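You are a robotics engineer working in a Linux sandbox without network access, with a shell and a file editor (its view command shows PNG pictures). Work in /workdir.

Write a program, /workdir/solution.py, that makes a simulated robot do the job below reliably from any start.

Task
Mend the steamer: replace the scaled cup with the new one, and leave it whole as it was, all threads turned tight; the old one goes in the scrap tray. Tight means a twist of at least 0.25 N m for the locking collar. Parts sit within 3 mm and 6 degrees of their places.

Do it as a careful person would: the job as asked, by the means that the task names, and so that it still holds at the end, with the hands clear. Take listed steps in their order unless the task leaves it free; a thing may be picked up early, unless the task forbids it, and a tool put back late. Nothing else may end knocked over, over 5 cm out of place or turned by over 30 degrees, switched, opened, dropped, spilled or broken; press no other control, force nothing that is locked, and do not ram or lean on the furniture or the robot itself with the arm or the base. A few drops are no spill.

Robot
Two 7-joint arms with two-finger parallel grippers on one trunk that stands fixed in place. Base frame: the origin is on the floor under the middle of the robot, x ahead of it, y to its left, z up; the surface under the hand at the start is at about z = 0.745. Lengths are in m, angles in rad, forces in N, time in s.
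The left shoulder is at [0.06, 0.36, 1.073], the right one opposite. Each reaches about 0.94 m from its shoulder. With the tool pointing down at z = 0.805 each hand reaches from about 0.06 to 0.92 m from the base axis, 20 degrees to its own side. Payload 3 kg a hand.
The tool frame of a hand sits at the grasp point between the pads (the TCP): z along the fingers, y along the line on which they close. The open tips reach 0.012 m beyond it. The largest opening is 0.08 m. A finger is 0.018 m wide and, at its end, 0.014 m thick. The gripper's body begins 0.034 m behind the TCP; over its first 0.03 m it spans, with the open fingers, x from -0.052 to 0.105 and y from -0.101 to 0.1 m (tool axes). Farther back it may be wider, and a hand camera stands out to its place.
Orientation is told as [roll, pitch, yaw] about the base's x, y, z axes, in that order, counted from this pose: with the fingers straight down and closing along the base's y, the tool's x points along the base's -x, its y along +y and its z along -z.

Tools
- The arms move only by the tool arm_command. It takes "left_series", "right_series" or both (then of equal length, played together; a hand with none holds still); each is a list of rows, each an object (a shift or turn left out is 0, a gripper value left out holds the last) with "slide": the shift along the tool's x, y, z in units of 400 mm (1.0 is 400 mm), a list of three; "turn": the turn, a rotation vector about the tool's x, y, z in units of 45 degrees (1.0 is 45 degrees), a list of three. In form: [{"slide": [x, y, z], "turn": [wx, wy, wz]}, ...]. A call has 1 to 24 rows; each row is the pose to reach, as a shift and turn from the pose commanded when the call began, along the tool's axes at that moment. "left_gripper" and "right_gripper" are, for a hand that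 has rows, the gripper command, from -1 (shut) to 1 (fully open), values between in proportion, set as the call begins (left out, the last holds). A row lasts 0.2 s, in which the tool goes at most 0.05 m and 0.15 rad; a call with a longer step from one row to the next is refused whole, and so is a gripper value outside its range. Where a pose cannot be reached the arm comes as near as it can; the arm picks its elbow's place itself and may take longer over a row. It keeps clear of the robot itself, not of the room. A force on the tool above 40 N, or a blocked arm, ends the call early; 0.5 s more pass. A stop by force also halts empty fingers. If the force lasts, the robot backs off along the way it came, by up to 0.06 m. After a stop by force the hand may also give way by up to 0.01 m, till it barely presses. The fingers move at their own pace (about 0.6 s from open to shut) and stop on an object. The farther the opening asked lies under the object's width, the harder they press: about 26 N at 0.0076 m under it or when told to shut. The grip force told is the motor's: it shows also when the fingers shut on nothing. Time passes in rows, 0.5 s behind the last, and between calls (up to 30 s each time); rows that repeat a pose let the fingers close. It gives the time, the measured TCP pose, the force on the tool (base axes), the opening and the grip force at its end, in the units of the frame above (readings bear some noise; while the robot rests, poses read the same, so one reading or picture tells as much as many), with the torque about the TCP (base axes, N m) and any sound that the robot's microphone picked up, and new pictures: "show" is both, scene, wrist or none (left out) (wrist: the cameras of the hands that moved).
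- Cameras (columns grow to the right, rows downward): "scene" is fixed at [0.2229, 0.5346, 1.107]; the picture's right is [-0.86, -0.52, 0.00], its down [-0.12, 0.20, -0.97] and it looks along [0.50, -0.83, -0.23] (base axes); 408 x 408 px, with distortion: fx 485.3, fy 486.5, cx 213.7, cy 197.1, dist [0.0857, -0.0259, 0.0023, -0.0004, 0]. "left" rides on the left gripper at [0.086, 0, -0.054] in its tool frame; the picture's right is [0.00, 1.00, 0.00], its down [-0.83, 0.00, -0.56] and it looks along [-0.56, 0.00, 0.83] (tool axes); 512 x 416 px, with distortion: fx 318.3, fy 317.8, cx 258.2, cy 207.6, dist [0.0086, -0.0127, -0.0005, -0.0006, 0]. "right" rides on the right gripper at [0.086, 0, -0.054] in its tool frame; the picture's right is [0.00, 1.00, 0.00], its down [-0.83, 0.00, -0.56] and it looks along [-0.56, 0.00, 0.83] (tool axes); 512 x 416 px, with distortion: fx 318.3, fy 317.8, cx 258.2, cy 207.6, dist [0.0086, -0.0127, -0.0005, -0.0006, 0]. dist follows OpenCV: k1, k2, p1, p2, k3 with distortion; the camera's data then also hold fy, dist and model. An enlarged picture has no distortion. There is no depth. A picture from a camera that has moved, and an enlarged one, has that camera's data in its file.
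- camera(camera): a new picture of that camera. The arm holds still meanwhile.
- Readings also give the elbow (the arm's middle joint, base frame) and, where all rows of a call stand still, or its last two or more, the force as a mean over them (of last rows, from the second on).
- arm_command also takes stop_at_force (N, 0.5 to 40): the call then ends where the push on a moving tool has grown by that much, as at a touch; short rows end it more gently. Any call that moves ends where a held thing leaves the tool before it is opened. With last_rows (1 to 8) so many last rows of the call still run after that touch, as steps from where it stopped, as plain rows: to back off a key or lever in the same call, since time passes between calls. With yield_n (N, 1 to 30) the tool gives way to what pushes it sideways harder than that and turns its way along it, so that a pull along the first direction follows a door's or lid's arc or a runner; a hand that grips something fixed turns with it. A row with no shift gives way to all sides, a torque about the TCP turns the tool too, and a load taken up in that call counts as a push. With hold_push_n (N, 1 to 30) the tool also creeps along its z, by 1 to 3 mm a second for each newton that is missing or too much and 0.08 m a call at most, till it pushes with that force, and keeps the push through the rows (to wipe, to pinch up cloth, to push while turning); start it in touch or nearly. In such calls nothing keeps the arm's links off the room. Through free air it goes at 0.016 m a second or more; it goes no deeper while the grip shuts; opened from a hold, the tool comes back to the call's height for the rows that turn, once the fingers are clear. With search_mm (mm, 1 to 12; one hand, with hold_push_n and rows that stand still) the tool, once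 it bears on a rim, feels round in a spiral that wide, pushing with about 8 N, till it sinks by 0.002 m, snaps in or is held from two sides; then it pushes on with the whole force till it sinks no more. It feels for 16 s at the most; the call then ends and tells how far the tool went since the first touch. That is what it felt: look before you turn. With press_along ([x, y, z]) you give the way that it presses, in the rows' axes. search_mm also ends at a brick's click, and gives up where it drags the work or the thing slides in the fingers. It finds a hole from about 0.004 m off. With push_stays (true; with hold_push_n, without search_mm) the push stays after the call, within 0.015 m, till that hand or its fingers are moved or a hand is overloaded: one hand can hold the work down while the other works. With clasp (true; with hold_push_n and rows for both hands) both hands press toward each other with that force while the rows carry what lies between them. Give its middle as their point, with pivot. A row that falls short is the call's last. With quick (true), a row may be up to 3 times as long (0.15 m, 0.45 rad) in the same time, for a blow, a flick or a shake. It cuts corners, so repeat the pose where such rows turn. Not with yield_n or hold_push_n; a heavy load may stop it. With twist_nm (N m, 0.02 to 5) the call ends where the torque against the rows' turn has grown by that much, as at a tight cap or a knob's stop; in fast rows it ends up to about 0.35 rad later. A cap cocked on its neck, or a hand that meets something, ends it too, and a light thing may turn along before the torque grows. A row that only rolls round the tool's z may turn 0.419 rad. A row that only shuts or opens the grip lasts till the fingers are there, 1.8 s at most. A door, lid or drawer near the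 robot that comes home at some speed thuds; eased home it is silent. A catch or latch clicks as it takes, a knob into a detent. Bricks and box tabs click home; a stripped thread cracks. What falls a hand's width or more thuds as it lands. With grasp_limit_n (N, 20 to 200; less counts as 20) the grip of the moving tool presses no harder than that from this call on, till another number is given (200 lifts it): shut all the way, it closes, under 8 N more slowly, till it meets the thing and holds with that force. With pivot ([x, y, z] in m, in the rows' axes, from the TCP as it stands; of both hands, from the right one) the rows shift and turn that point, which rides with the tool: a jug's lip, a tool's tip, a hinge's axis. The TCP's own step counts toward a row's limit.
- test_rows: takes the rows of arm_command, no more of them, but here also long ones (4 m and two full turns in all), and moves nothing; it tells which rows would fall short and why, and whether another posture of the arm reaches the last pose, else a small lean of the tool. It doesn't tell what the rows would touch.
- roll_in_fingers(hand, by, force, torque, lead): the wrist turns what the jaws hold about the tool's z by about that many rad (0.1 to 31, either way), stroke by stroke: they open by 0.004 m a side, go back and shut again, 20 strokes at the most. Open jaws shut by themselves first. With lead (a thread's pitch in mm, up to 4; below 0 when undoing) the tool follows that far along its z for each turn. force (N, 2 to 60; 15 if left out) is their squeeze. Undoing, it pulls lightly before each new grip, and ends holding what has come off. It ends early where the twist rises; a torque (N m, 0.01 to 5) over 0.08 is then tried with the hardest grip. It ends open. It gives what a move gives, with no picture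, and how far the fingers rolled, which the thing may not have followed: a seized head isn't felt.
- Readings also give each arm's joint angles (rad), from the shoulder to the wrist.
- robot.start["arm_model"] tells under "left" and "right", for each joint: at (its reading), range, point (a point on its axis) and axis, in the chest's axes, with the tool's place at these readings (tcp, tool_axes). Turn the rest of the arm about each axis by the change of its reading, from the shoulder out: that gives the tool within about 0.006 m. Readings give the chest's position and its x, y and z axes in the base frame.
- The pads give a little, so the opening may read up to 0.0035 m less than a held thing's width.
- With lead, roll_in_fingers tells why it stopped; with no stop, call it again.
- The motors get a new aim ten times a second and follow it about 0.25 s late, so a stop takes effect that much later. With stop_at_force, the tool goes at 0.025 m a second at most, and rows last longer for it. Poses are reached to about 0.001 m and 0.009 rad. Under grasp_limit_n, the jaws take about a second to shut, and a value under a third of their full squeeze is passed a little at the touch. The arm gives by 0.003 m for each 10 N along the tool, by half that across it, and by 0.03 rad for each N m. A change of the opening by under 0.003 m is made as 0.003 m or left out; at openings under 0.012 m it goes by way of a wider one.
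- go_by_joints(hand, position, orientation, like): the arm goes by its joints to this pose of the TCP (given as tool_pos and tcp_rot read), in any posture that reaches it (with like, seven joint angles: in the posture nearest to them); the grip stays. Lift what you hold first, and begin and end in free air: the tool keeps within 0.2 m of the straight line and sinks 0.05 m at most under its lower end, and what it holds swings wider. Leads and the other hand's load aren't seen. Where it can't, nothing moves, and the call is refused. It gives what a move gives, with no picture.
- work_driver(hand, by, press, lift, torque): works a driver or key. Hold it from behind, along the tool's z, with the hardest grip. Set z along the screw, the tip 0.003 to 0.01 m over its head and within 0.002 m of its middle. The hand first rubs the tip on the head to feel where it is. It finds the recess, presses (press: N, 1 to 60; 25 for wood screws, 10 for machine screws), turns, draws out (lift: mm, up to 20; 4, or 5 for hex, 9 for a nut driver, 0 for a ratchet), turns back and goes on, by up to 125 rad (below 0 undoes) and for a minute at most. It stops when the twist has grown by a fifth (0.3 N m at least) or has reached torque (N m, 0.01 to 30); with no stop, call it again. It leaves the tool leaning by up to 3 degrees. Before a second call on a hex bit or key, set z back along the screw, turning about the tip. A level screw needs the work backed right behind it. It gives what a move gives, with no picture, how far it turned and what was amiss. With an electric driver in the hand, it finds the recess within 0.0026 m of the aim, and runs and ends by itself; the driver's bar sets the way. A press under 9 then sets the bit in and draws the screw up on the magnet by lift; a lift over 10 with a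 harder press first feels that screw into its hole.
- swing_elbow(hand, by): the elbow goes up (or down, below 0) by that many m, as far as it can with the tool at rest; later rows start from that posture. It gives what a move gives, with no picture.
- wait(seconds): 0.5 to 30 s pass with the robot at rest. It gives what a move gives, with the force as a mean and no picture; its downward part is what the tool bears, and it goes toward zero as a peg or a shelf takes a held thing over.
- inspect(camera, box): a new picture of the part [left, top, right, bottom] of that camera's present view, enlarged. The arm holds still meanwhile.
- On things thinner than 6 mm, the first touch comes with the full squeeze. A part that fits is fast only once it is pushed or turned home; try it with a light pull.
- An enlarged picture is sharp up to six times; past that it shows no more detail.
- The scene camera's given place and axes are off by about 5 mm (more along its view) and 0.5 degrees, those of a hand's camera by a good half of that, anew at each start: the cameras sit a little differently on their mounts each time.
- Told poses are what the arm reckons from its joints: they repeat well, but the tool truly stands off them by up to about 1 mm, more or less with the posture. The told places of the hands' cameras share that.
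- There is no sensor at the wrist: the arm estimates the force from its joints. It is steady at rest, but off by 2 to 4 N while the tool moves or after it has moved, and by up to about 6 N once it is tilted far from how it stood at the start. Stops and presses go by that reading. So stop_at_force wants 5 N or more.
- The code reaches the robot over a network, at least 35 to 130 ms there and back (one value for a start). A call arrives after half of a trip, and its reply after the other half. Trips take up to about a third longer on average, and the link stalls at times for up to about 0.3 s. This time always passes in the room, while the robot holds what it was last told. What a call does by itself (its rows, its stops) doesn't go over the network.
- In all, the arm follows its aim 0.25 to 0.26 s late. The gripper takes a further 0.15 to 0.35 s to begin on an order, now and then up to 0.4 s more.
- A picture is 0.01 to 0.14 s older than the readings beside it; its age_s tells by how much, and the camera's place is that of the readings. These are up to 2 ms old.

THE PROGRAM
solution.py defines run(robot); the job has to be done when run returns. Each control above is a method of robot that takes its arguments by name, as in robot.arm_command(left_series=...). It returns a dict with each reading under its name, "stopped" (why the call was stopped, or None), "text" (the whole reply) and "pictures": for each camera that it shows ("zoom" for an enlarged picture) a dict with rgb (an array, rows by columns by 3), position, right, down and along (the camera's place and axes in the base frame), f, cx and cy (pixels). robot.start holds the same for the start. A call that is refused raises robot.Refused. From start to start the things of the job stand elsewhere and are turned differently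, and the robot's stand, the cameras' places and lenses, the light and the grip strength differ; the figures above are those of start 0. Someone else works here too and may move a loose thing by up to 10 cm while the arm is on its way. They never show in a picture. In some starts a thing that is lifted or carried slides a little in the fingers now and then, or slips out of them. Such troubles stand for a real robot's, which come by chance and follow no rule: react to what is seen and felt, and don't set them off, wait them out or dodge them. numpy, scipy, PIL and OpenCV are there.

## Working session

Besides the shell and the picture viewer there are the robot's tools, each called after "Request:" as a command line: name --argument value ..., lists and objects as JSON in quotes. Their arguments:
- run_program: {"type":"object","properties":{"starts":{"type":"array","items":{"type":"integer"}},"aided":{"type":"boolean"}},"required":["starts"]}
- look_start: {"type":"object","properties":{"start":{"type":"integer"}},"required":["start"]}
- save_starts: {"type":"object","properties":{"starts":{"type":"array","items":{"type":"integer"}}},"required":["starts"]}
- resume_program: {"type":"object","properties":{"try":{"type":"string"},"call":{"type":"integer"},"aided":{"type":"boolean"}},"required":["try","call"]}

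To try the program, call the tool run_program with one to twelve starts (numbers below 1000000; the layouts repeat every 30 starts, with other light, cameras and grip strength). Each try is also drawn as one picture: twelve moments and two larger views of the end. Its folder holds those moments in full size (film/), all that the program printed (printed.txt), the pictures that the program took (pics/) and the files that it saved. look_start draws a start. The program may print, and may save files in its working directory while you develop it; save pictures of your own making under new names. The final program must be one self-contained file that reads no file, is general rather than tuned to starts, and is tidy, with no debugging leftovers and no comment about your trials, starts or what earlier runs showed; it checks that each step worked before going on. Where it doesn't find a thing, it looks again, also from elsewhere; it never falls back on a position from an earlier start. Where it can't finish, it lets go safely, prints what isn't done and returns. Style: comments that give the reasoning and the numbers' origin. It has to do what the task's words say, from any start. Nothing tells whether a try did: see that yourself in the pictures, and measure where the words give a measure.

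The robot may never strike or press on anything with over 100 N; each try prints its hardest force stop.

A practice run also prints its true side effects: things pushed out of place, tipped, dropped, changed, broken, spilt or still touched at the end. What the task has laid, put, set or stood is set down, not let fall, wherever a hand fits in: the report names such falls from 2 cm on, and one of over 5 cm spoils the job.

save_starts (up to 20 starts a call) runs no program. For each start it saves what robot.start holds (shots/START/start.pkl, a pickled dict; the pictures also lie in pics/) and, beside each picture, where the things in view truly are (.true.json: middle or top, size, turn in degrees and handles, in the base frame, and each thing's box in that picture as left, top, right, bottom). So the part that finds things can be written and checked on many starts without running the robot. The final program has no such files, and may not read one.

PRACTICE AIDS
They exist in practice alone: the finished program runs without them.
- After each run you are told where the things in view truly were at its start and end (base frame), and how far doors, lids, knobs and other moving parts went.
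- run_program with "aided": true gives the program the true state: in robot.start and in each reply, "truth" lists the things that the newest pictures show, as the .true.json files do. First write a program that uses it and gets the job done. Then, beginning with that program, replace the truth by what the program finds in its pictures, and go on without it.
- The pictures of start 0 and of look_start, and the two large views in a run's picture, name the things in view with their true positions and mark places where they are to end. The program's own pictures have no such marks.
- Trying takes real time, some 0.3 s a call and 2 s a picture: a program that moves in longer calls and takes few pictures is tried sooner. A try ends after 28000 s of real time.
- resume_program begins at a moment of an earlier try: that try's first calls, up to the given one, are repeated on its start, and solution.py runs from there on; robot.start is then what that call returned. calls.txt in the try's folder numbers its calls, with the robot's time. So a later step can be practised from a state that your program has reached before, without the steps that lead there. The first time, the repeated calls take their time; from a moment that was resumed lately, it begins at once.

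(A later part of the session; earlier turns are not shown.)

Request:
run_program --starts '[108,109,110,112,114,116,117,119,120,122]' --aided true

```text
start 108: the program ran to its end; ended at 548 s after 327 calls; force stops 0; side effects: none; picture: runs/072_start108/film.png
truly, at the start (base frame, m): new cup middle [0.639, 0.153, 0.781], turned 46.0 degrees; vent lid middle [0.71, 0.01, 0.872], turned -90.0 degrees; locking collar middle [0.71, 0.01, 0.866], turned -90.0 degrees; face hood middle [0.71, 0.01, 0.935], turned -90.0 degrees; scrap top [0.625, -0.265, 0.758], turned -90.0 degrees; steamer base middle [0.71, 0.01, 0.796], turned -90.0 degrees; scrap tray middle [0.625, -0.265, 0.765], turned -90.0 degrees; grey work board middle [0.69, -0.01, 0.749], turned -90.0 degrees
truly, at the end (base frame, m): new cup middle [0.639, 0.153, 0.781], turned 46.0 degrees; herb basket middle [0.48, 0.001, 0.759], turned -102.0 degrees; vent lid middle [0.48, 0.001, 0.78], turned -102.0 degrees; locking collar middle [0.41, -0.168, 0.781], turned -35.0 degrees; scaled cup middle [0.674, -0.523, 0.771], turned 147.0 degrees; scrap top [0.625, -0.265, 0.758], turned -90.0 degrees
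[34] ! drop face hood [0.041 0.155 0.014]
[35] take off the face hood: the face hood slipped out of the fingers
[44] ! second face hood 0.0 None 0.71 0.01
[44] ! fallen face hood [0.759 0.202 0.798] [ 0. 98.]
[153] ! drop scaled cup [-0.06  -0.192  0.05 ]
[154] scrap the scaled cup: the scaled cup slipped out of the fingers
[165] ! second scaled cup 0.0 None 0.29 1.08
[175] ! second scaled cup 0.78 1.57 0.78 1.57
[175] ! fallen scaled cup [ 0.632 -0.146  0.779] [90. 98.]
[199] ! second scaled cup 0.57 1.57 0.36 1.99
[199] ! fallen scaled cup [ 0.688 -0.483  0.77 ] [90. 61.]
[221] ! second scaled cup 0.59 1.57 0.28 2.01
[221] ! fallen scaled cup [ 0.661 -0.514  0.77 ] [90. 57.]
[243] ! second scaled cup 0.53 1.57 0.36 1.96
[243] ! fallen scaled cup [ 0.677 -0.524  0.77 ] [90. 58.]
[265] ! second scaled cup 0.56 1.57 0.37 1.96
[265] ! fallen scaled cup [ 0.673 -0.522  0.77 ] [90. 58.]
[287] ! second scaled cup 0.57 1.57 0.32 2.01
[287] ! fallen scaled cup [ 0.674 -0.522  0.77 ] [90. 57.]
[309] ! second scaled cup 0.59 1.57 0.22 2.66
[309] ! fallen scaled cup [ 0.665 -0.517  0.77 ] [90. 58.]
[323] scrap the scaled cup: the scaled cup cannot be stood up
[327] Not done: scrap the scaled cup; put on the new cup; put on the herb basket; put on the locking collar; tighten the collar; put on the face hood; press the hood home; check the work

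start 109: the program ran to its end; ended at 536 s after 313 calls; force stops 0; side effects: none; picture: runs/072_start109/film.png
truly, at the start (base frame, m): new cup middle [0.769, 0.101, 0.781], turned 58.0 degrees; vent lid middle [0.76, -0.04, 0.872], turned -90.0 degrees; locking collar middle [0.76, -0.04, 0.866], turned -90.0 degrees; face hood middle [0.76, -0.04, 0.935], turned -90.0 degrees; scrap top [0.675, -0.315, 0.758], turned -90.0 degrees; scrap tray middle [0.675, -0.315, 0.765], turned -90.0 degrees
truly, at the end (base frame, m): new cup middle [0.763, -0.036, 0.826], turned 69.0 degrees; vent lid middle [0.763, -0.035, 0.872], turned -93.0 degrees; locking collar middle [0.763, -0.036, 0.866], turned -100.0 degrees; face hood middle [0.763, -0.036, 0.935], turned -86.0 degrees; scaled cup middle [0.675, -0.312, 0.785], turned -109.0 degrees; scrap top [0.676, -0.314, 0.758], turned -90.0 degrees
[157] ! caught new cup 0.03651562900185257
[254] ! drop face hood [-0.122  0.046  0.038]
[255] put on the face hood: the face hood slipped out of the fingers
[264] ! second face hood 0.0 None 0.16 2.27
[274] ! second face hood 0.76 1.17 0.75 1.16
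[274] ! fallen face hood [0.633 0.039 0.796] [ 67. 101.]

start 110: the program ran to its end; ended at 436 s after 288 calls; force stops 0; side effects: none; picture: runs/072_start110/film.png
truly, at the start (base frame, m): new cup middle [0.694, 0.054, 0.781], turned -50.0 degrees; vent lid middle [0.71, -0.09, 0.872], turned -90.0 degrees; locking collar middle [0.71, -0.09, 0.866], turned -90.0 degrees; face hood middle [0.71, -0.09, 0.935], turned -90.0 degrees; scrap top [0.625, -0.365, 0.758], turned -90.0 degrees; steamer base middle [0.71, -0.09, 0.796], turned -90.0 degrees
truly, at the end (base frame, m): new cup middle [0.713, -0.089, 0.826], turned -84.0 degrees; vent lid middle [0.712, -0.089, 0.872], turned -90.0 degrees; locking collar middle [0.713, -0.089, 0.866], turned -93.0 degrees; face hood middle [0.713, -0.089, 0.935], turned -89.0 degrees; scaled cup middle [0.626, -0.361, 0.785], turned -112.0 degrees; scrap top [0.626, -0.365, 0.758], turned -90.0 degrees
[176] ! drop locking collar [-0.332  0.271  0.016]
[177] put on the locking collar: the locking collar slipped out of the fingers
[186] ! second locking collar 0.82 0.0 0.82 0.0
[186] ! fallen locking collar [0.428 0.145 0.781] [0. 0.]

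start 112: the program ran to its end; ended at 1077 s after 549 calls; force stops 0; side effects: none; picture: runs/072_start112/film.png
truly, at the start (base frame, m): new cup middle [0.643, 0.072, 0.781], turned 79.0 degrees; vent lid middle [0.66, -0.04, 0.872], turned -90.0 degrees; locking collar middle [0.66, -0.04, 0.866], turned -90.0 degrees; face hood middle [0.66, -0.04, 0.935], turned -90.0 degrees; scrap top [0.575, -0.315, 0.758], turned -90.0 degrees; scrap tray middle [0.575, -0.315, 0.765], turned -90.0 degrees; steamer base middle [0.66, -0.04, 0.796], turned -90.0 degrees; grey work board middle [0.64, -0.06, 0.749], turned -90.0 degrees
truly, at the end (base frame, m): new cup middle [0.668, -0.528, 0.771], turned 164.0 degrees; herb basket middle [0.37, 0.089, 0.759], turned -62.0 degrees; vent lid middle [0.37, 0.09, 0.78], turned -62.0 degrees; locking collar middle [0.441, 0.18, 0.781], turned -71.0 degrees; face hood middle [0.44, -0.099, 0.789], turned -80.0 degrees; scaled cup middle [0.575, -0.312, 0.785], turned -124.0 degrees; scrap top [0.575, -0.315, 0.758], turned -90.0 degrees
[115] ! drop scaled cup [-0.039 -0.124  0.079]
[116] scrap the scaled cup: the scaled cup slipped out of the fingers
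[127] ! second scaled cup 0.87 0.0 0.87 0.0
[127] ! fallen scaled cup [ 0.62  -0.163  0.782] [ 0. -4.]
[170] ! drop new cup [-0.017  0.111  0.095]
[171] put on the new cup: the new cup slipped out of the fingers
[181] ! perched new cup 0.4 [ 0.661 -0.039  0.831] 11.1
[192] ! second new cup 0.0 None 0.27 1.99
[200] ! second new cup 0.55 1.57 0.57 1.56
[200] ! fallen new cup [0.697 0.066 0.78 ] [  90. -173.]
[229] ! second new cup 0.31 1.57 0.27 2.0
[239] ! second new cup 0.29 1.57 0.29 2.67
[249] ! second new cup 0.0 None 0.27 1.97
[255] ! second new cup 0.0 None 0.36 1.19
[263] ! second new cup 0.0 None 0.08 1.22
[272] ! second new cup 0.0 None 0.44 1.76
[275] put on the new cup: the right arm cannot get to [ 0.18 -0.59  0.96]
[291] ! second new cup 0.54 1.57 0.29 2.67
[291] ! fallen new cup [ 0.67  -0.528  0.771] [  90. -125.]
[320] ! second new cup 0.51 1.57 0.33 2.72
[320] ! fallen new cup [ 0.668 -0.526  0.771] [  90. -106.]
[349] ! second new cup 0.31 1.57 0.29 2.01
[364] ! second new cup 0.59 1.57 0.22 2.69
[364] ! fallen new cup [ 0.668 -0.528  0.771] [  90. -123.]
[392] ! second new cup 0.36 1.57 0.31 2.07
[408] ! second new cup 0.49 1.57 0.29 2.73
[408] ! fallen new cup [ 0.668 -0.526  0.771] [  90. -106.]
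[437] ! second new cup 0.3 1.57 0.28 2.67
[452] ! second new cup 0.58 1.57 0.23 1.22
[452] ! fallen new cup [ 0.667 -0.531  0.771] [  90. -124.]
[481] ! second new cup 0.49 1.57 0.31 2.72
[481] ! fallen new cup [ 0.668 -0.527  0.771] [  90. -106.]
[510] ! second new cup 0.32 1.57 0.27 2.67
[525] ! second new cup 0.52 1.57 0.27 2.67
[525] ! fallen new cup [ 0.666 -0.53   0.77 ] [  90. -124.]
[541] put on the new cup: the new cup cannot be stood up
[549] Not done: put on the new cup; put on the herb basket; put on the locking collar; tighten the collar; put on the face hood; press the hood home; check the work

start 114: the program ran to its end; ended at 589 s after 367 calls; force stops 0; side effects: none; picture: runs/072_start114/film.png
truly, at the start (base frame, m): new cup middle [0.705, 0.267, 0.781], turned 4.0 degrees; vent lid middle [0.71, 0.06, 0.872], turned -90.0 degrees; locking collar middle [0.71, 0.06, 0.866], turned -90.0 degrees; face hood middle [0.71, 0.06, 0.935], turned -90.0 degrees; scrap top [0.625, -0.215, 0.758], turned -90.0 degrees
truly, at the end (base frame, m): vent lid middle [0.714, 0.056, 0.872], turned -92.0 degrees; locking collar middle [0.714, 0.057, 0.866], turned -40.0 degrees; face hood middle [0.714, 0.057, 0.935], turned -92.0 degrees; scaled cup middle [0.627, -0.214, 0.785], turned -108.0 degrees; scrap top [0.626, -0.216, 0.758], turned -90.0 degrees
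[156] ! drop new cup [-0.005  0.208  0.02 ]
[157] put on the new cup: the new cup slipped out of the fingers
[166] ! second new cup 0.0 None 0.13 0.46
[174] ! second new cup 0.66 0.0 0.67 0.01
[174] ! fallen new cup [0.706 0.244 0.78 ] [ 0. -3.]
[222] ! drop locking collar [-0.234 -0.173  0.016]
[223] put on the locking collar: the locking collar slipped out of the fingers
[232] ! second locking collar 0.0 None 0.19 1.32
[240] ! second locking collar 0.78 0.0 0.79 0.0
[240] ! fallen locking collar [ 0.498 -0.06   0.781] [0. 2.]

start 116: the program ran to its end; ended at 611 s after 359 calls; force stops 0; side effects: none; picture: runs/072_start116/film.png
truly, at the start (base frame, m): new cup middle [0.67, 0.194, 0.781], turned -165.0 degrees; locking collar middle [0.76, -0.09, 0.866], turned -90.0 degrees; face hood middle [0.76, -0.09, 0.935], turned -90.0 degrees; scrap top [0.675, -0.365, 0.758], turned -90.0 degrees
truly, at the end (base frame, m): new cup middle [0.763, -0.089, 0.826], turned -120.0 degrees; locking collar middle [0.763, -0.089, 0.866], turned -106.0 degrees; face hood middle [0.763, -0.089, 0.935], turned -90.0 degrees; scaled cup middle [0.677, -0.363, 0.785], turned -111.0 degrees; scrap top [0.676, -0.364, 0.758], turned -90.0 degrees
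[78] ! drop locking collar [-0.111  0.111  0.013]
[79] take off the locking collar: the locking collar slipped out of the fingers
[88] ! second locking collar 0.77 0.0 0.77 0.0
[88] ! fallen locking collar [0.609 0.064 0.792] [ 0. -3.]
[161] ! drop new cup [-0.043  0.113  0.096]
[162] put on the new cup: the new cup slipped out of the fingers
[171] ! perched new cup 0.58 [ 0.761 -0.088  0.812] 2.1
[181] ! second new cup 0.74 0.0 0.74 0.01
[181] ! fallen new cup [ 0.715 -0.003  0.781] [ 0. -3.]
[206] ! drop herb basket [-0.231  0.078  0.015]
[207] put on the herb basket: the herb basket slipped out of the fingers
[216] ! second herb basket 0.0 None 0.09 2.8
[224] ! second herb basket 0.54 0.0 0.73 0.12
[224] ! fallen herb basket [ 0.55  -0.018  0.761] [7. 7.]
[228] ! whole 0.74 0.01 [np.True_, np.True_]

start 117: the program ran to its end; ended at 533 s after 313 calls; force stops 0; side effects: none; picture: runs/072_start117/film.png
truly, at the start (base frame, m): new cup middle [0.733, 0.219, 0.781], turned 152.0 degrees; vent lid middle [0.71, 0.01, 0.872], turned -90.0 degrees; locking collar middle [0.71, 0.01, 0.866], turned -90.0 degrees; face hood middle [0.71, 0.01, 0.935], turned -90.0 degrees; scrap top [0.625, -0.265, 0.758], turned -90.0 degrees
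truly, at the end (base frame, m): new cup middle [0.733, 0.219, 0.781], turned 152.0 degrees; herb basket middle [0.479, 0.002, 0.759], turned -101.0 degrees; vent lid middle [0.479, 0.002, 0.78], turned -100.0 degrees; locking collar middle [0.41, -0.179, 0.781], turned -35.0 degrees; face hood middle [0.609, 0.391, 0.789], turned -58.0 degrees; scaled cup middle [0.69, -0.506, 0.771], turned 167.0 degrees; scrap top [0.625, -0.265, 0.758], turned -90.0 degrees
[129] ! drop scaled cup [ 0.001 -0.     0.097]
[130] scrap the scaled cup: the scaled cup slipped out of the fingers
[141] ! perched scaled cup 0.37 [0.712 0.009 0.832] 5.5
[148] ! second scaled cup 0.0 None 0.15 2.26
[156] ! second scaled cup 0.86 3.14 0.86 3.13
[156] ! fallen scaled cup [ 0.694 -0.15   0.781] [180.   0.]
[178] ! second scaled cup 0.48 3.14 0.49 3.12
[178] ! fallen scaled cup [ 0.711 -0.5    0.772] [180.   0.]
[205] ! second scaled cup 0.6 1.57 0.28 2.79
[205] ! fallen scaled cup [ 0.708 -0.502  0.772] [ 90. -84.]
[227] ! second scaled cup 0.59 1.57 0.37 1.89
[227] ! fallen scaled cup [ 0.706 -0.498  0.772] [90. 60.]
[250] ! second scaled cup 0.57 1.57 0.36 1.97
[250] ! fallen scaled cup [ 0.682 -0.523  0.772] [90. 57.]
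[272] ! second scaled cup 0.57 1.57 0.34 1.98
[272] ! fallen scaled cup [ 0.684 -0.523  0.772] [90. 58.]
[294] ! second scaled cup 0.55 1.57 0.39 1.9
[294] ! fallen scaled cup [ 0.678 -0.518  0.772] [  90. -123.]
[308] scrap the scaled cup: the scaled cup cannot be stood up
[313] Not done: scrap the scaled cup; put on the new cup; put on the herb basket; put on the locking collar; tighten the collar; put on the face hood; press the hood home; check the work

start 119: the program ran to its end; ended at 344 s after 150 calls; force stops 0; side effects: none; picture: runs/072_start119/film.png
truly, at the start (base frame, m): new cup middle [0.718, 0.217, 0.781], turned 38.0 degrees; locking collar middle [0.76, 0.01, 0.866], turned -90.0 degrees; face hood middle [0.76, 0.01, 0.935], turned -90.0 degrees; scrap top [0.675, -0.265, 0.758], turned -90.0 degrees; scrap tray middle [0.675, -0.265, 0.765], turned -90.0 degrees; steamer base middle [0.76, 0.01, 0.796], turned -90.0 degrees
truly, at the end (base frame, m): new cup middle [0.718, 0.217, 0.781], turned 38.0 degrees; herb basket middle [0.761, 0.01, 0.851], turned -90.0 degrees; vent lid middle [0.761, 0.01, 0.872], turned -90.0 degrees; locking collar middle [0.554, 0.018, 0.776], turned 64.0 degrees; scaled cup middle [0.761, 0.01, 0.826], turned -90.0 degrees; scrap top [0.675, -0.265, 0.758], turned -90.0 degrees
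[77] ! drop locking collar [-0.026 -0.015  0.142]
[78] take off the locking collar: the locking collar slipped out of the fingers
[87] ! second locking collar 0.0 None 0.08 1.17
[101] ! second locking collar 0.77 1.78 0.21 2.08
[101] ! fallen locking collar [0.555 0.019 0.775] [102. -19.]
[101] take off the locking collar: there is no room for the left hand
[112] ! second locking collar 0.76 1.78 0.26 2.06
[112] ! fallen locking collar [0.555 0.019 0.775] [102. -19.]
[112] take off the locking collar: there is no room for the left hand
[123] ! second locking collar 0.75 1.78 0.23 2.07
[123] ! fallen locking collar [0.555 0.019 0.775] [102. -18.]
[123] take off the locking collar: there is no room for the left hand
[134] ! second locking collar 0.77 1.78 0.2 2.52
[134] ! fallen locking collar [0.555 0.019 0.775] [102. -18.]
[134] take off the locking collar: there is no room for the left hand
[145] ! second locking collar 0.76 1.78 0.25 2.07
[145] ! fallen locking collar [0.555 0.018 0.775] [102. -19.]
[145] take off the locking collar: there is no room for the left hand
[150] Not done: take off the locking collar; take off the herb basket; scrap the scaled cup; put on the new cup; put on the herb basket; put on the locking collar; tighten the collar; put on the face hood;

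start 120: the program ran to its end; ended at 417 s after 175 calls; force stops 0; side effects: none; picture: runs/072_start120/film.png
truly, at the start (base frame, m): new cup middle [0.705, 0.125, 0.781], turned 137.0 degrees; vent lid middle [0.76, -0.09, 0.872], turned -90.0 degrees; locking collar middle [0.76, -0.09, 0.866], turned -90.0 degrees; face hood middle [0.76, -0.09, 0.935], turned -90.0 degrees; scrap top [0.675, -0.365, 0.758], turned -90.0 degrees; steamer base middle [0.76, -0.09, 0.796], turned -90.0 degrees
truly, at the end (base frame, m): new cup middle [0.705, 0.125, 0.781], turned 137.0 degrees; herb basket middle [0.761, -0.09, 0.851], turned -90.0 degrees; vent lid middle [0.762, -0.09, 0.872], turned -90.0 degrees; locking collar middle [0.558, -0.168, 0.777], turned 127.0 degrees; face hood middle [0.39, 0.183, 0.789], turned 143.0 degrees; scaled cup middle [0.761, -0.09, 0.826], turned -90.0 degrees; scrap top [0.675, -0.365, 0.758], turned -90.0 degrees
[30] ! drop face hood [-0.034  0.024  0.157]
[31] take off the face hood: the face hood slipped out of the fingers
[40] ! second face hood 0.0 None 0.1 0.4
[52] ! second face hood 0.33 1.17 0.73 1.27
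[52] ! fallen face hood [ 0.579 -0.172  0.792] [  73. -146.]
[103] ! drop locking collar [-0.014  0.009  0.142]
[104] take off the locking collar: the locking collar slipped out of the fingers
[113] ! second locking collar 0.0 None 0.1 2.2
[127] ! second locking collar 0.75 1.78 0.25 2.62
[127] ! fallen locking collar [ 0.558 -0.17   0.776] [102.  47.]
[127] take off the locking collar: there is no room for the right hand
[138] ! second locking collar 0.75 1.78 0.26 2.11
[138] ! fallen locking collar [ 0.558 -0.17   0.776] [102.  47.]
[138] take off the locking collar: there is no room for the right hand
[149] ! second locking collar 0.76 1.78 0.25 2.1
[149] ! fallen locking collar [ 0.558 -0.17   0.776] [102.  47.]
[149] take off the locking collar: there is no room for the right hand
[160] ! second locking collar 0.75 1.78 0.27 2.17
[160] ! fallen locking collar [ 0.558 -0.17   0.776] [102.  47.]
[160] take off the locking collar: there is no room for the right hand
[171] ! second locking collar 0.76 1.78 0.76 1.77
[171] ! fallen locking collar [ 0.558 -0.17   0.776] [102.  47.]
[171] take off the locking collar: there is no room for the right hand
[175] Not done: take off the locking collar; take off the herb basket; scrap the scaled cup; put on the new cup; put on the herb basket; put on the locking collar; tighten the collar; put on the face hood;

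start 122: the program ran to its end; ended at 426 s after 295 calls; force stops 0; side effects: none; picture: runs/072_start122/film.png
truly, at the start (base frame, m): new cup middle [0.689, 0.251, 0.781], turned 165.0 degrees; vent lid middle [0.76, 0.11, 0.872], turned -90.0 degrees; locking collar middle [0.76, 0.11, 0.866], turned -90.0 degrees; face hood middle [0.76, 0.11, 0.935], turned -90.0 degrees; scrap top [0.675, -0.165, 0.758], turned -90.0 degrees; scrap tray middle [0.675, -0.165, 0.765], turned -90.0 degrees
truly, at the end (base frame, m): vent lid middle [0.764, 0.107, 0.872], turned -92.0 degrees; locking collar middle [0.764, 0.108, 0.866], turned -8.0 degrees; face hood middle [0.764, 0.108, 0.935], turned -88.0 degrees; scaled cup middle [0.675, -0.162, 0.785], turned -109.0 degrees; scrap top [0.676, -0.165, 0.758], turned -90.0 degrees
```

```bash
cd /workdir; ls; wc -l src/*; ls runs | tail -15
```

```text
dev
pics
runs
shots
solution.py
src
start0
trace.txt
   72 src/a_head.py
  168 src/b_shapes.py
  296 src/c_vision.py
  183 src/d_arm.py
  840 src/e_job.py
 1559 total
067_start185
068_start198
069_start185
070_start198
071_start185
072_start108
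072_start109
072_start110
072_start112
072_start114
072_start116
072_start117
072_start119
072_start120
072_start122
```

```bash
cd /workdir; cat src/e_job.py
```

```text
# ------------------------------------------------------------------------------------ the job

TRAY = Shape(*[(r, z, NONE) for r, z in ((52, 0), (82, 0), (82, 18), (52, 18), (52, 0))])  # a ring that holds its walls
TOUCH = 6         # N: the force reading wanders by up to 4 N while the tool moves
PITCH = 0.003     # of the collar's thread
THREAD = 4 * np.pi
STROKE = 3.8      # rad: well inside the 5.7 that the last joint has
HOLD_DOWN = 24    # N: the base is loose and turns at 0.2 N m; pressed so, it stands 1 N m
STEADY = 10       # N: enough to keep the base from being dragged while the collar runs free
SNUG = 0.25       # N m: the most that the reading shows while the thread runs free
TIGHT = 0.72      # N m: leaves the 0.25 asked for well covered, whatever the reading's error
ATTEMPTS = 6      # at each step
ASKEW = 0.2, 0.45, 1.2, 1.95, 2.35, 2.8  # tilts from which to seek a part that leans on an edge
LOW = BOARD + 0.015  # parts are carried so low that one which slips stays upright
PINCH_RADIUS = 0.0535  # where the hood's wall is, 18 mm under its rim
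PINCH_SIDE = 1.2  # rad round from the near side, where the leaning hand would line up with the forearm


class Job:
    """Knows where everything is, and does the steps."""

    def __init__(self, robot):
        self.robot = robot
        self.left, self.right = self.arms = Arm(robot, 'left'), Arm(robot, 'right')
        self.old_cup, self.new_cup = (
            Part(name, CUP, entry=0.085, rest=0.045, seat=0.045, grip_height=0.054, width=0.052,
                 tilts=(0, np.pi / 2, np.pi), waists=(0.01, 0.027, 0.044)) for name in ('scaled cup', 'new cup'))
        self.basket = Part('herb basket', BASKET, entry=0.099, rest=0.083, seat=0.083, grip_height=0.03,
                           width=0.051, tilts=(0, 1.1, 1.29, np.pi), waists=(0.009, 0.022))
        # The lid rides on the basket, and is a part of its own only if a fall has parted them.
        self.lid = Part('vent lid', LID, entry=0.111, rest=0.106, seat=0.106, grip_height=0.023,
                        width=0.013, tilts=(0, 2.37), waists=(0.007,))
        self.collar = Part('locking collar', COLLAR, entry=0.087, rest=0.081, seat=0.075, grip_height=0.059,
                           width=0.055, tilts=(0, 1.78, np.pi), waists=(0.007, 0.033, 0.053))
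        # The hood is wider than the hand opens, so it is pinched by its wall, under the rim.
        self.hood = Part('face hood', HOOD, entry=0.148, rest=0.138, seat=0.136, grip_height=0.071,
                         width=0.003, tilts=(0, 1.17, np.pi), waists=(0.009,))
        self.parts = self.old_cup, self.new_cup, self.basket, self.collar, self.hood, self.lid
        self.stack = {part: part.seat for part in (self.old_cup, self.basket, self.collar, self.hood)}  # on the base
        self.threaded, self.wound = True, THREAD  # whether the collar is in its thread, and how far
        self.parted = False  # the lid from the basket
        self.base = self.tray = self.spots = None
        self.bumps = []  # grips on the way to which the hand has met something

    # What is where

    def steamer(self):
        return [(BASE, 0.0)] + [(part.shape, height) for part, height in self.stack.items()]

    def top(self):
        return height_of(self.steamer())

    def above_base(self, pose):
        return apart(pose.foot, self.base.foot) < 0.09

    def things(self, but=None):
        """Everything on the table, as (shape, pose). A part that got away over the steamer may be on it."""
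        things = [(part.shape, self.base.raised(part.rest + 0.005) if part.lost else part.pose) for part in self.parts
                  if part.pose and part is not but and (not part.lost or self.above_base(part.pose))]
        if self.base and but is not self.base:
            things += [(shape, self.base.raised(height)) for shape, height in self.steamer()]
        if self.tray is not None:
            things.append((TRAY, Pose(self.tray)))
        return things

    def gaps(self, points, place, frame, but=None):
        """The room between the hand at that pose and each thing."""
        points = Pose(place, frame).to_world(points)
        return np.array([shape.distance(pose.to_local(points)).min() if apart(place, pose.foot) < 0.38 else 1.0
                         for shape, pose in self.things(but)] + [self.in_bounds(points).min()])

    def in_bounds(self, points):
        """How far points are from the leaflet behind the steamer, and from the walls of the corner."""
        if self.spots is None:
            return np.ones(1)
        x, y, z = (points - self.base.foot).T
        leaflet = np.max([0.155 + 0.3 * z - x, y - 0.14, z - 0.27], axis=0)  # leans back from the board's far edge
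        return np.min([leaflet, 0.32 - x, y + 0.66], axis=0)  # 0.05 m short of each wall, to leave room for the arm

    # Getting about

    def travel(self, arm, place, frame):
        """Up, across and down, no higher than it takes to pass everything by 25 mm."""
        points, start, first = arm.points(), arm.place, arm.frame
        angle, axes = arm.swing(place, frame)

        def clearances(place, frame):
            return np.r_[self.gaps(points, place, frame), place[2] + (points @ frame[2]).min() - BOARD]

        room = np.minimum(0.028, np.minimum(clearances(start, first), clearances(place, frame))) - 0.003
        shares = np.linspace(0, 1, int(np.linalg.norm(place - start) / 0.02 + angle / 0.15) + 2)
        for height in np.arange(min(start[2], place[2]), 1.2, 0.005):
            a, b = np.r_[start[:2], max(start[2], height)], np.r_[place[:2], max(place[2], height)]
            if all((clearances(a + share * (b - a), axes(share)) > room).all() for share in shares):
                break
        pace = 0.025 if arm.load else 0.045
        if a[2] > start[2]:
            arm.go(a, first, pace)
        if b[2] > place[2]:
            arm.go(b, frame, pace)
            arm.tuck_elbow()
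        arm.go(place, frame, pace)
        arm.tuck_elbow()

    def pass_low(self, arm, far):
        """Take the load low beside the steamer on the way to or from a place, so it is high for least long."""
        way = (far - self.base.foot) * [1, 1, 0]
        points = arm.points()
        for distance in np.arange(0.11, np.linalg.norm(way) - 0.04, 0.01):
            spot = np.r_[(self.base.foot + distance * unit(way))[:2], LOW]
            pose = arm.carrying(arm.load.shape.resting(spot, arm.heading(spot)))
            if self.gaps(points, *pose).min() > 0.018 and arm.stretch(*pose) < EASY_REACH:
                return self.travel(arm, *pose)

    def rest(self, arm):
        """High on its own side, out of the other arm's way."""
        place = arm.shoulder + [0.28, 0.02 * arm.outward, 0.07]
        if np.linalg.norm(arm.place - place) > 0.02:
            arm.tuck_elbow(0.5)  # drawn back, an arm that is rolled inward swings its elbow far out
            self.travel(arm, place, facing(0.0))

    def arm_for(self, *points):
        """The arm that holds a part, else the one with least to stretch for these places, made ready."""
        arm = min(self.arms, key=lambda arm: 0 if arm.load else max(apart(arm.shoulder, point) for point in points))
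        self.rest(self.right if arm is self.left else self.left)
        if not arm.calibrated:
            self.calibrate(arm)
        return arm

    def choose(self, arm, options, but=None):
        """Of (cost, poses, ...) the one that is in easy reach, leaves the hand room, and costs least."""
        points = arm.points()

        def price(option):
            cost, poses = option[:2]
            cost += 200 * max(0, max(arm.stretch(*pose) for pose in poses) - EASY_REACH)
            cost += 10 * max(0, abs(arm.twist(*poses[0])) - 2.4)
            cost += 10 * sum(apart(place, poses[0][0]) < 0.015 and np.linalg.norm(turn_of(frame.T @ poses[0][1])) < 0.3
                             for place, frame in self.bumps)
            return cost + 150 * max(0, 0.02 - self.gaps(points, *poses[0], but).min())

        def room(option):
            pose = option[1][0]
            body = self.gaps(points[points[:, 2] < -0.03], *pose).min()  # only the fingers may go round `but`
            return min(self.gaps(points, *pose, but).min(), body, Pose(*pose).to_world(points)[:, 2].min() - TABLE)

        for option in sorted((option for option in options if room(option) > 0.003), key=price)[:20]:
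            if arm.reaches(*option[1][0]):
                return option
        raise Mishap(f'there is no room for the {arm.side} hand')

    def turns(self, part):
        """How far the hand may be turned from its arm's heading for that part."""
        most = 0.4 if part is self.hood else 3.0 if part.fallen else 1.6  # a fall may end beside anything
        return np.arange(-most, most + 0.1, 0.2)

    # Looking

    def look_at(self, arm, body, pose, distance, lean=0.0, spin=0.0):
        """A picture of a body from above its top. To reach, the hand leans more and then spins less."""
        top, points = height_of(body), arm.points()
        aim = pose.to_world(0.45 * top * UP)
        for spin, lean, rise in lattice([spin, spin / 2, 0], np.arange(lean, 0.8, 0.05), [0, 0.04, 0.1]):
            frame = facing(arm.heading(aim), lean, spin)
            sight = frame @ [-np.sin(0.5), 0, np.cos(0.5)]  # a little above the picture's middle, clear of the fingers
            lowest = ((points - CAMERA) @ frame[2]).min()
            away = max(distance, (0.55 * top + 0.015 - lowest) / -sight[2]) + rise
            place = aim - away * sight - frame @ CAMERA
            if arm.stretch(place, frame) < EASY_REACH and self.gaps(points, place, frame).min() > 0.01:
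                self.travel(arm, place, frame)
                return arm.look()
        raise Mishap(f'the {arm.side} hand cannot look at {aim.round(2)}')

    def overviews(self, arm, around):
        """Wide pictures of the table round a place, each from somewhere else."""
        for shift in ((-0.12, 0.0), (-0.15, -0.15), (-0.3, 0.15), (-0.4, -0.05)):
            place = np.array([np.clip(around[0] + shift[0], 0.3, 0.62), around[1] + shift[1] * arm.outward, 1.12])
            place[1] = arm.outward * np.clip(place[1] * arm.outward, -0.1, 0.4)
            self.travel(arm, place, facing(np.arctan2(around[1] - place[1], 0.5)))
            yield arm.look()

    def blockers(self, arm, but):
        """What may hide a thing from that hand's camera."""
        held = [(arm.load.shape, arm.load_pose())] if arm.load else []
        return held + [(shape, pose) for shape, pose in self.things(but) if shape is not TRAY]

    def guesses(self, arm, body, tilts, last, but):
        """Where a body was last, and then its likeliest poses in wide pictures, farther and farther round."""
        yield last
        shape, blockers, tried = body[0][0], self.blockers(arm, but), []
        nearby = (self.look_at(arm, body, last, 0.27, spin=spin) for spin in (0.8, -0.8))
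        views = itertools.chain(nearby, self.overviews(arm, last.foot))
        for span, view in zip((0.12, 0.16, 0.28, 0.28, 0.4, 0.4), views):
            hits = [hit for start in attitudes(shape, np.r_[last.foot[:2], BOARD], tilts)
                    for hit in scan(view, body, start, span, blockers)[:6]]
            limit = len(tried) + 2
            for score, pose in sorted(hits, key=lambda hit: -hit[0]):
                middle = shape.middle(pose)
                reachable = apart(middle, arm.shoulder) < 0.92 and self.in_bounds(middle) > shape.radius
                if score > LIKELY and len(tried) < limit and reachable and vacant(shape, pose, blockers + tried):
                    tried.append((shape, pose))
                    yield pose

    def close_look(self, arm, body, tilts, guess, but):
        """The exact pose of a body if it rests within 20 mm of the guess, or None."""
        shape = body[0][0]
        middle = shape.middle(guess)
        # Only a look along a lying part tells its mouth from its foot.
        spin = wrap(2 * (guess.heading - arm.heading(middle))) / 2 if 1 < guess.tilt < 3 else 0.0
        view = self.look_at(arm, body, guess, 0.16 + shape.radius, spin=spin)
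        levels = [TRAY_FLOOR] if apart(middle, self.tray) < 0.05 else [BOARD, TABLE]
        starts = [start for level in levels for start in attitudes(shape, np.r_[middle[:2], level], tilts)]
        return likeliest(view, body, starts, self.blockers(arm, but))

    def see_steamer(self, arm):
        for guess in self.guesses(arm, self.steamer(), (0.0,), self.base, self.base):
            pose = self.close_look(arm, self.steamer(), (0.0,), guess, self.base)
            if pose:
                self.base = pose
                return
        raise Mishap('the steamer is not to be found as it should be')

    def steamer_in(self, arm, view):
        """Whether a picture shows the steamer standing where it was; notes its exact place."""
        body, blockers = self.steamer(), self.blockers(arm, self.base)
        score, pose = fit([view], body, slide(view, body, self.base, 0.012, blockers)[1], STANDING, blockers)
        if score > SURE:
            self.base = pose
        return score > SURE

    def both_sides(self, arm, part, point):
        """Two pictures of a part near that point, which together leave no doubt about its distance."""
        return [self.look_at(arm, part.body, Pose(point - part.shape.height / 2 * UP), 0.2, spin=spin)
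                for spin in (-1.3, 1.3)]

    def second_look(self, arm, part, pose, guess):
        """The pose of a part that has fallen, from what a close look at the guess gave; or None.

        Among so many attitudes one may fit the tray's corner, or a part that leans on the board's
        edge, but not from two more sides as well.
        """
        blockers = self.blockers(arm, part)
        if pose and 1 < pose.tilt < 3:
            pose = self.close_look(arm, part.body, part.tilts, pose, part) or pose
        if not vacant(part.shape, pose or guess, blockers):
            return None
        middle = part.shape.middle(pose or guess)
        views = self.both_sides(arm, part, middle)
        flat, pose = fit(views, part.body, pose, LYING, blockers) if pose else (0.0, None)
        askew, leaning = find_askew(views, part.shape, np.r_[middle[:2], BOARD - 0.004], ASKEW, blockers)
        print('! second', part.name, round(flat, 2), pose and round(pose.tilt, 2), round(askew, 2), round(leaning.tilt, 2))
        usual = min(abs(leaning.tilt - tilt) for tilt in part.tilts) < 0.03  # a wrong fit would not end just so
        if askew > max(LIKELY if usual else BEYOND_DOUBT, flat + 0.05) and vacant(part.shape, leaning, blockers):
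            return leaning
        return pose if flat > LIKELY else None

    def see_on_steamer(self, arm, part):
        """The pose of a part that has fallen onto the steamer, or None."""
        self.see_steamer(arm)
        sunk = [self.base.raised(height) for height in np.arange(part.rest, part.entry + 0.003, 0.004)]
< truncated lines 261-513 >
..._up(arm, part, held)
        try:
            arm.go(arm.place + 0.025 * UP, pace=0.008)
            self.set_down(arm, spot, goal, side * np.pi / 2 * np.array([0.8, 1, 1.2, 2.8, 3, 3.2]))
        finally:
            self.abandon(arm)  # no later step could use this grip
        part.lost = goal not in (*part.tilts, pose.tilt)

    def abandon(self, arm):
        """Lower a load where it is till it is borne, and let go."""
        if arm.load:
            part = arm.load
            self.lower(arm, TABLE)
            part.pose, part.fallen, part.lost = arm.load_pose(), True, True
            self.let_go(arm, part)

    def find_upright(self, arm, part):
        """Find a part, and stand it up if it has fallen over. A lying hood can be pinched as it is."""
        for _ in range(7):
            if part is self.basket and part.fallen and (self.lid.lost or not self.parted):
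                self.see_basket(arm)
            else:
                self.see_part(arm, part)
            if not part.pose or part.pose.tilt < (1.4 if part is self.hood else 0.9):
                return
            self.stand_up(arm, part)
        raise Stuck(f'the {part.name} cannot be stood up')

    def free_spot(self, arm, part):
        """Bare table near the steamer, with room for the hand (0.1 m to each side) there and on the way.

        Parts that come off later choose first. They go back first, so none has to be carried over another.
        """
        spots, hub = self.spots, self.base.foot
        # Nearer than 0.55 m the hand would line up with the forearm; beyond 0.75 m it has to lean.
        plain = apart(spots, hub) + 5 * np.maximum(0, abs(apart(spots, arm.shoulder) - 0.65) - 0.1)
        plain += 5 * np.maximum(0, -0.18 - spots[:, 1] * arm.outward)  # the other arm rests there
        plain += 20 * np.maximum(0, (hub - spots)[:, 1] - 0.36)  # the elbow is to stay off the side wall
        plain += 4 * np.maximum(0, 0.13 - self.in_bounds(spots))
        taken = [(shape.radius, pose.foot) for shape, pose in self.things(part) if apart(pose.foot, hub) > 0.03]
        later = [other for other in (self.basket, self.collar) if other in self.stack and other is not part]
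        for size in [each.shape.radius for each in later + [part]]:
            cost = plain + sum(4 * np.maximum(0, 0.11 + size + radius - apart(spots, foot))
                               + 2 * np.maximum(0, 0.05 + size + radius - beside(foot, hub, spots))
                               for radius, foot in taken)
            taken.append((size, spots[cost.argmin()]))
        return taken[-1][1]

    def lift_off(self, arm):
        """Draw the load straight up off the steamer, and see that it came alone."""
        part, place, height = arm.load, arm.place, arm.load_pose().foot[2] - self.base.foot[2]
        arm.go(place + (self.top() + 0.012 - height) * UP, pace=0.008)
        view = arm.look()
        self.see_load(arm, view)
        if not self.steamer_in(arm, view):
            arm.move(place, pace=0.004, stop_at_force=15)
            self.stack[part], self.threaded = height, part is self.collar
            self.let_go(arm, part)
            raise Mishap(f'the {part.name} has not come off alone')

    def fetch(self, arm, part, goal):
        """Get a part into the hand, from wherever it was last seen."""
        if part in self.stack:
            self.see_steamer(arm)
        pose = part.pose or self.base.raised(self.stack[part])
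        if part is self.collar and self.threaded:  # turning it once it lies loose would drag the base round
            self.unscrew(arm)
        else:
            self.grasp(arm, part, pose, goal)
        if apart(pose.foot, self.base.foot) < 0.05:
            self.lift_off(arm)
        else:
            arm.go(arm.place + max(LOW - pose.foot[2], 0.02) * UP, pace=0.005)

    def over_steamer(self, arm, height):
        """The tool's pose with the load upright on the steamer's axis."""
        return arm.carrying(arm.load.shape.resting(self.base.foot + height * UP, arm.heading(self.base.foot)))

    def line_up(self, arm):
        """Bring the load over the steamer, measuring both in one picture."""
        self.pass_low(arm, arm.load_pose().foot)
        place, frame = self.over_steamer(arm, self.top() + 0.016)
        if arm.load is not self.hood:
            place -= 0.1 * frame[:, 2] * [1, 1, 0]  # a leaning camera sees the base only from farther back
        self.travel(arm, place, frame)
        for _ in range(2):
            view, assumed = arm.look(), arm.load_pose()
            self.see_load(arm, view)
            if not self.steamer_in(arm, view):
                self.see_steamer(arm)
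                raise Mishap('the steamer was not seen past the load')
            slid = np.linalg.norm(arm.load_pose().foot - assumed.foot)
            self.travel(arm, *self.over_steamer(arm, self.top() + 0.01))
            if slid < 0.002:  # a fit from far off is less exact, so that one is repeated
                break

    def put_on(self, arm):
        """Lower the load onto the steamer till it rests, and let go."""
        part = arm.load
        self.line_up(arm)
        place, frame = self.over_steamer(arm, part.entry + 0.004)
        rest, allowed = self.base.foot[2] + part.rest, min(0.005, (part.entry - part.rest) / 2)
        # The push of a search would tip the hood in its pinch, so that is dabbed on round its aim instead.
        ring = [turn(angle * UP) @ [0.002, 0, 0] for angle in np.radians([0, 180, 60, 240, 120, 300])]
        for shift in [0.0] + (ring if part is self.hood else []):
            arm.move(place + shift, frame, 0.004, stop_at_force=TOUCH)
            short = self.lower(arm, rest)
            if short < allowed:
                break
            print('! caught', part.name, short)
        if short > allowed and part is not self.hood:
            arm.press(8, rows=3, search_mm=3)
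            arm.press(1)
            short = self.lower(arm, rest)
        if short > allowed:
            raise Mishap(f'the {part.name} has caught {short * 1000:.0f} mm short of its place')
        self.stack[part] = part.rest
        self.let_go(arm, part)

    # The collar's thread

    def wind(self, angle):
        """Keep count of how far the collar is screwed on, and so of its height."""
        self.wound += angle
        self.stack[self.collar] = self.collar.rest - np.clip(self.wound, 0, THREAD) * PITCH / (2 * np.pi)

    def grip_collar(self, arm, way, again):
        """Take hold of the collar at the beginning of a stroke that way (1 is anticlockwise)."""
        place = self.base.foot + (self.stack[self.collar] + self.collar.grip_height) * UP
        frame = facing(arm.heading(place), 0.0, arm.easy_spin - way * STROKE / 2)
        if again:
            # Turning has centred the hand on the thread better than any picture, so it stays there.
            arm.press(1)
            place[:2] = arm.place[:2]
            arm.set_fingers(arm.opening)
            arm.roll(-way * STROKE * 0.45 - arm.twist(arm.place, arm.frame), 0.4)
            arm.go(place, frame)
        else:
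            self.approach(arm, self.collar, place, frame)
        self.shut_on(arm, self.collar)

    def unscrew(self, arm):
        again = False
        while not again or self.wound > -2:  # a third of a turn to spare
            self.grip_collar(arm, 1, again)
            angle = STROKE
            if not again:
                arm.press(HOLD_DOWN)
                angle -= arm.roll(0.6, 0.05, hold_push_n=HOLD_DOWN)[1]
            arm.press(STEADY)
            if arm.roll(angle, 0.2, hold_push_n=STEADY)[0]:
                raise Mishap('the collar does not turn')
            self.wind(-STROKE)
            again = True
        arm.press(1)
        self.threaded, self.wound = False, 0.0
        heading = arm.heading(arm.place) + arm.easy_spin + STROKE / 2
        self.take_up(arm, self.collar, COLLAR.resting(self.base.raised(self.collar.rest).foot, heading))

    def tighten(self, arm):
        """One stroke of the last turn; tells whether it has made the collar tight.

        The twist rises gently while the gasket is squeezed and then steeply, by 0.25 N m for each
        0.012 rad. So wherever the thread does not run free, it is turned in steps of that size.
        """
        free = 3  # steps in a row that have felt no resistance
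        for _ in range(80):
            room = arm.twist(arm.place, arm.frame) + STROKE / 2
            if room < 0.05:
                break
            if free >= 3:
                stopped, angle = arm.roll(-min(room, 1.6), 0.07, hold_push_n=HOLD_DOWN, twist_nm=0.3)
                free = 0 if stopped else free
            else:
                angle = arm.roll(-0.012, 0.006, hold_push_n=HOLD_DOWN)[1]
                free = free + 1 if arm.read('torque')[2] < SNUG else 0
            self.wind(-angle)
            if free == 0 and arm.read('torque')[2] > TIGHT:
                return True
        return False

    # The steps. Each one begins from what is known, so it can be begun again after a mishap.

    def take_off(self, part):
        arm = self.arm_for(self.base.foot)
        if part.pose:
            self.find_upright(arm, part)
        spot = self.free_spot(arm, part)
        if not arm.load:
            self.fetch(arm, part, spot)
        self.carry_away(arm, spot)

    def carry_away(self, arm, spot):
        if apart(arm.place, self.base.foot) < 0.08:
            self.pass_low(arm, spot)
        self.set_down(arm, spot)

    def scrap(self):
        arm = self.arm_for(self.base.foot, self.tray)
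        self.see_tray(arm)
        if self.old_cup.pose:
            self.find_upright(arm, self.old_cup)
        if not arm.load:
            self.fetch(arm, self.old_cup, self.tray + 0.05 * UP)
        self.carry_away(arm, self.tray)
        if not self.scrapped(arm):
            raise Mishap('the scaled cup does not stand in the tray')

    def scrapped(self, arm):
        self.see_tray(arm)
        self.see_part(arm, self.old_cup)
        return apart(self.old_cup.pose.foot, self.tray) < 0.03 and self.old_cup.pose.tilt < 0.1

    def put_in(self, part):
        arm = self.arm_for(self.base.foot, (part.pose or self.base).foot)
        if part.pose:
            self.find_upright(arm, part)
        if part.pose:
            self.fetch(arm, part, self.base.foot + (self.top() + 0.018) * UP)
        if arm.load:
            self.put_on(arm)

    def screw_down(self):
        arm = self.arm_for(self.base.foot)
        self.see_steamer(arm)
        for stroke in range(6):
            self.grip_collar(arm, -1, stroke > 0)
            if self.wound + STROKE < THREAD - 0.8:  # well short of the seat it can go quickly
                arm.press(STEADY)
                self.wind(-arm.roll(-STROKE, 0.2, hold_push_n=STEADY, twist_nm=0.5)[1])
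                continue
            arm.press(HOLD_DOWN)
            if self.tighten(arm):
                arm.press(1)
                self.wind(THREAD - self.wound)
                self.let_go(arm, self.collar)
                return
        raise Stuck('the collar does not come tight')

    def press_hood(self):
        """Push the hood home with the open fingers in its funnel, which keeps the push in the middle."""
        arm = self.arm_for(self.base.foot)
        self.see_steamer(arm)
        inside = self.base.foot + (self.hood.seat + 0.079) * UP
        options = [(lean, [(inside + 0.035 * UP, facing(arm.heading(inside), lean))]) for lean in np.arange(0, 0.26, 0.05)]
        self.travel(arm, *self.choose(arm, options)[1][0])
        arm.set_fingers(0.07)
        arm.move(inside - 0.006 * UP, pace=0.005, stop_at_force=TOUCH)
        for force in (24, 32):
            arm.press(force, rows=10)
            if arm.heard('snap'):
                break
        snapped = arm.heard('snap')
        arm.press(1)
        arm.go(inside + 0.035 * UP, pace=0.01)
        if not snapped:
            raise Mishap('the hood has not snapped on')
        self.stack[self.hood] = self.hood.seat

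    def last_look(self):
        """The steamer has to show the outline of the whole, and the old cup to be still in the tray."""
        self.see_steamer(self.arm_for(self.base.foot))
        arm = self.arm_for(self.base.foot, self.tray)
        if arm.load or self.old_cup.lost or not self.scrapped(arm):
            self.scrap()

    def clear_hands(self):
        for arm in self.arms:
            if arm.load:
                self.carry_away(arm, self.free_spot(arm, arm.load))
            self.rest(arm)

    def steps(self):
        yield 'find the things', self.survey
        for part in self.hood, self.collar, self.basket, self.lid:
            if part is not self.lid or self.parted:
                yield f'take off the {part.name}', lambda: self.take_off(part)
        yield 'scrap the scaled cup', self.scrap
        for part in self.new_cup, self.basket, self.lid, self.collar:
            if part is not self.lid or self.parted:
                yield f'put on the {part.name}', lambda: self.put_in(part)
        yield 'tighten the collar', self.screw_down
        yield 'put on the face hood', lambda: self.put_in(self.hood)
        yield 'press the hood home', self.press_hood
        yield 'check the work', self.last_look

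    def back_off(self):
        """After a mishap: let things settle, open fingers that carry nothing, and rise clear of the work."""
        reply = self.robot.wait(seconds=1.0)
        for arm in self.arms:
            arm.reply = reply
            arm.tuck_elbow()
            if arm.place[2] < 1.0:
                if arm.load:
                    arm.move(arm.place + 0.04 * UP, pace=0.008)
                else:
                    arm.set_fingers(arm.opening)
                    arm.move(arm.place - 0.04 * arm.frame[:, 2], pace=0.01)
            if arm.stretch(arm.place, arm.frame) > EASY_REACH:
                arm.move(arm.place + 0.06 * unit(unit(arm.shoulder - arm.place) + UP), pace=0.01)

    def attempt(self, name, step):
        """Do a step, beginning it again after each mishap; tells whether it is done."""
        for count in range(ATTEMPTS):
            try:
                if count:
                    self.back_off()
                step()
                return True
            except (Mishap, self.robot.Refused) as trouble:
                print(f'{name}: {trouble}')
            except Stuck as trouble:
                print(f'{name}: {trouble}')
                break
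        return False


def run(robot):
    job = Job(robot)
    left = []
    for name, step in job.steps():
        if left or not job.attempt(name, step):
            left.append(name)
    if left:
        job.attempt('back off', job.back_off)
    if not job.attempt('clear the hands', job.clear_hands):
        job.attempt('let go', lambda: [job.abandon(arm) for arm in job.arms])
    print('Not done: ' + '; '.join(left) if left else 'The steamer is mended, and the scaled cup is in the tray.')
```

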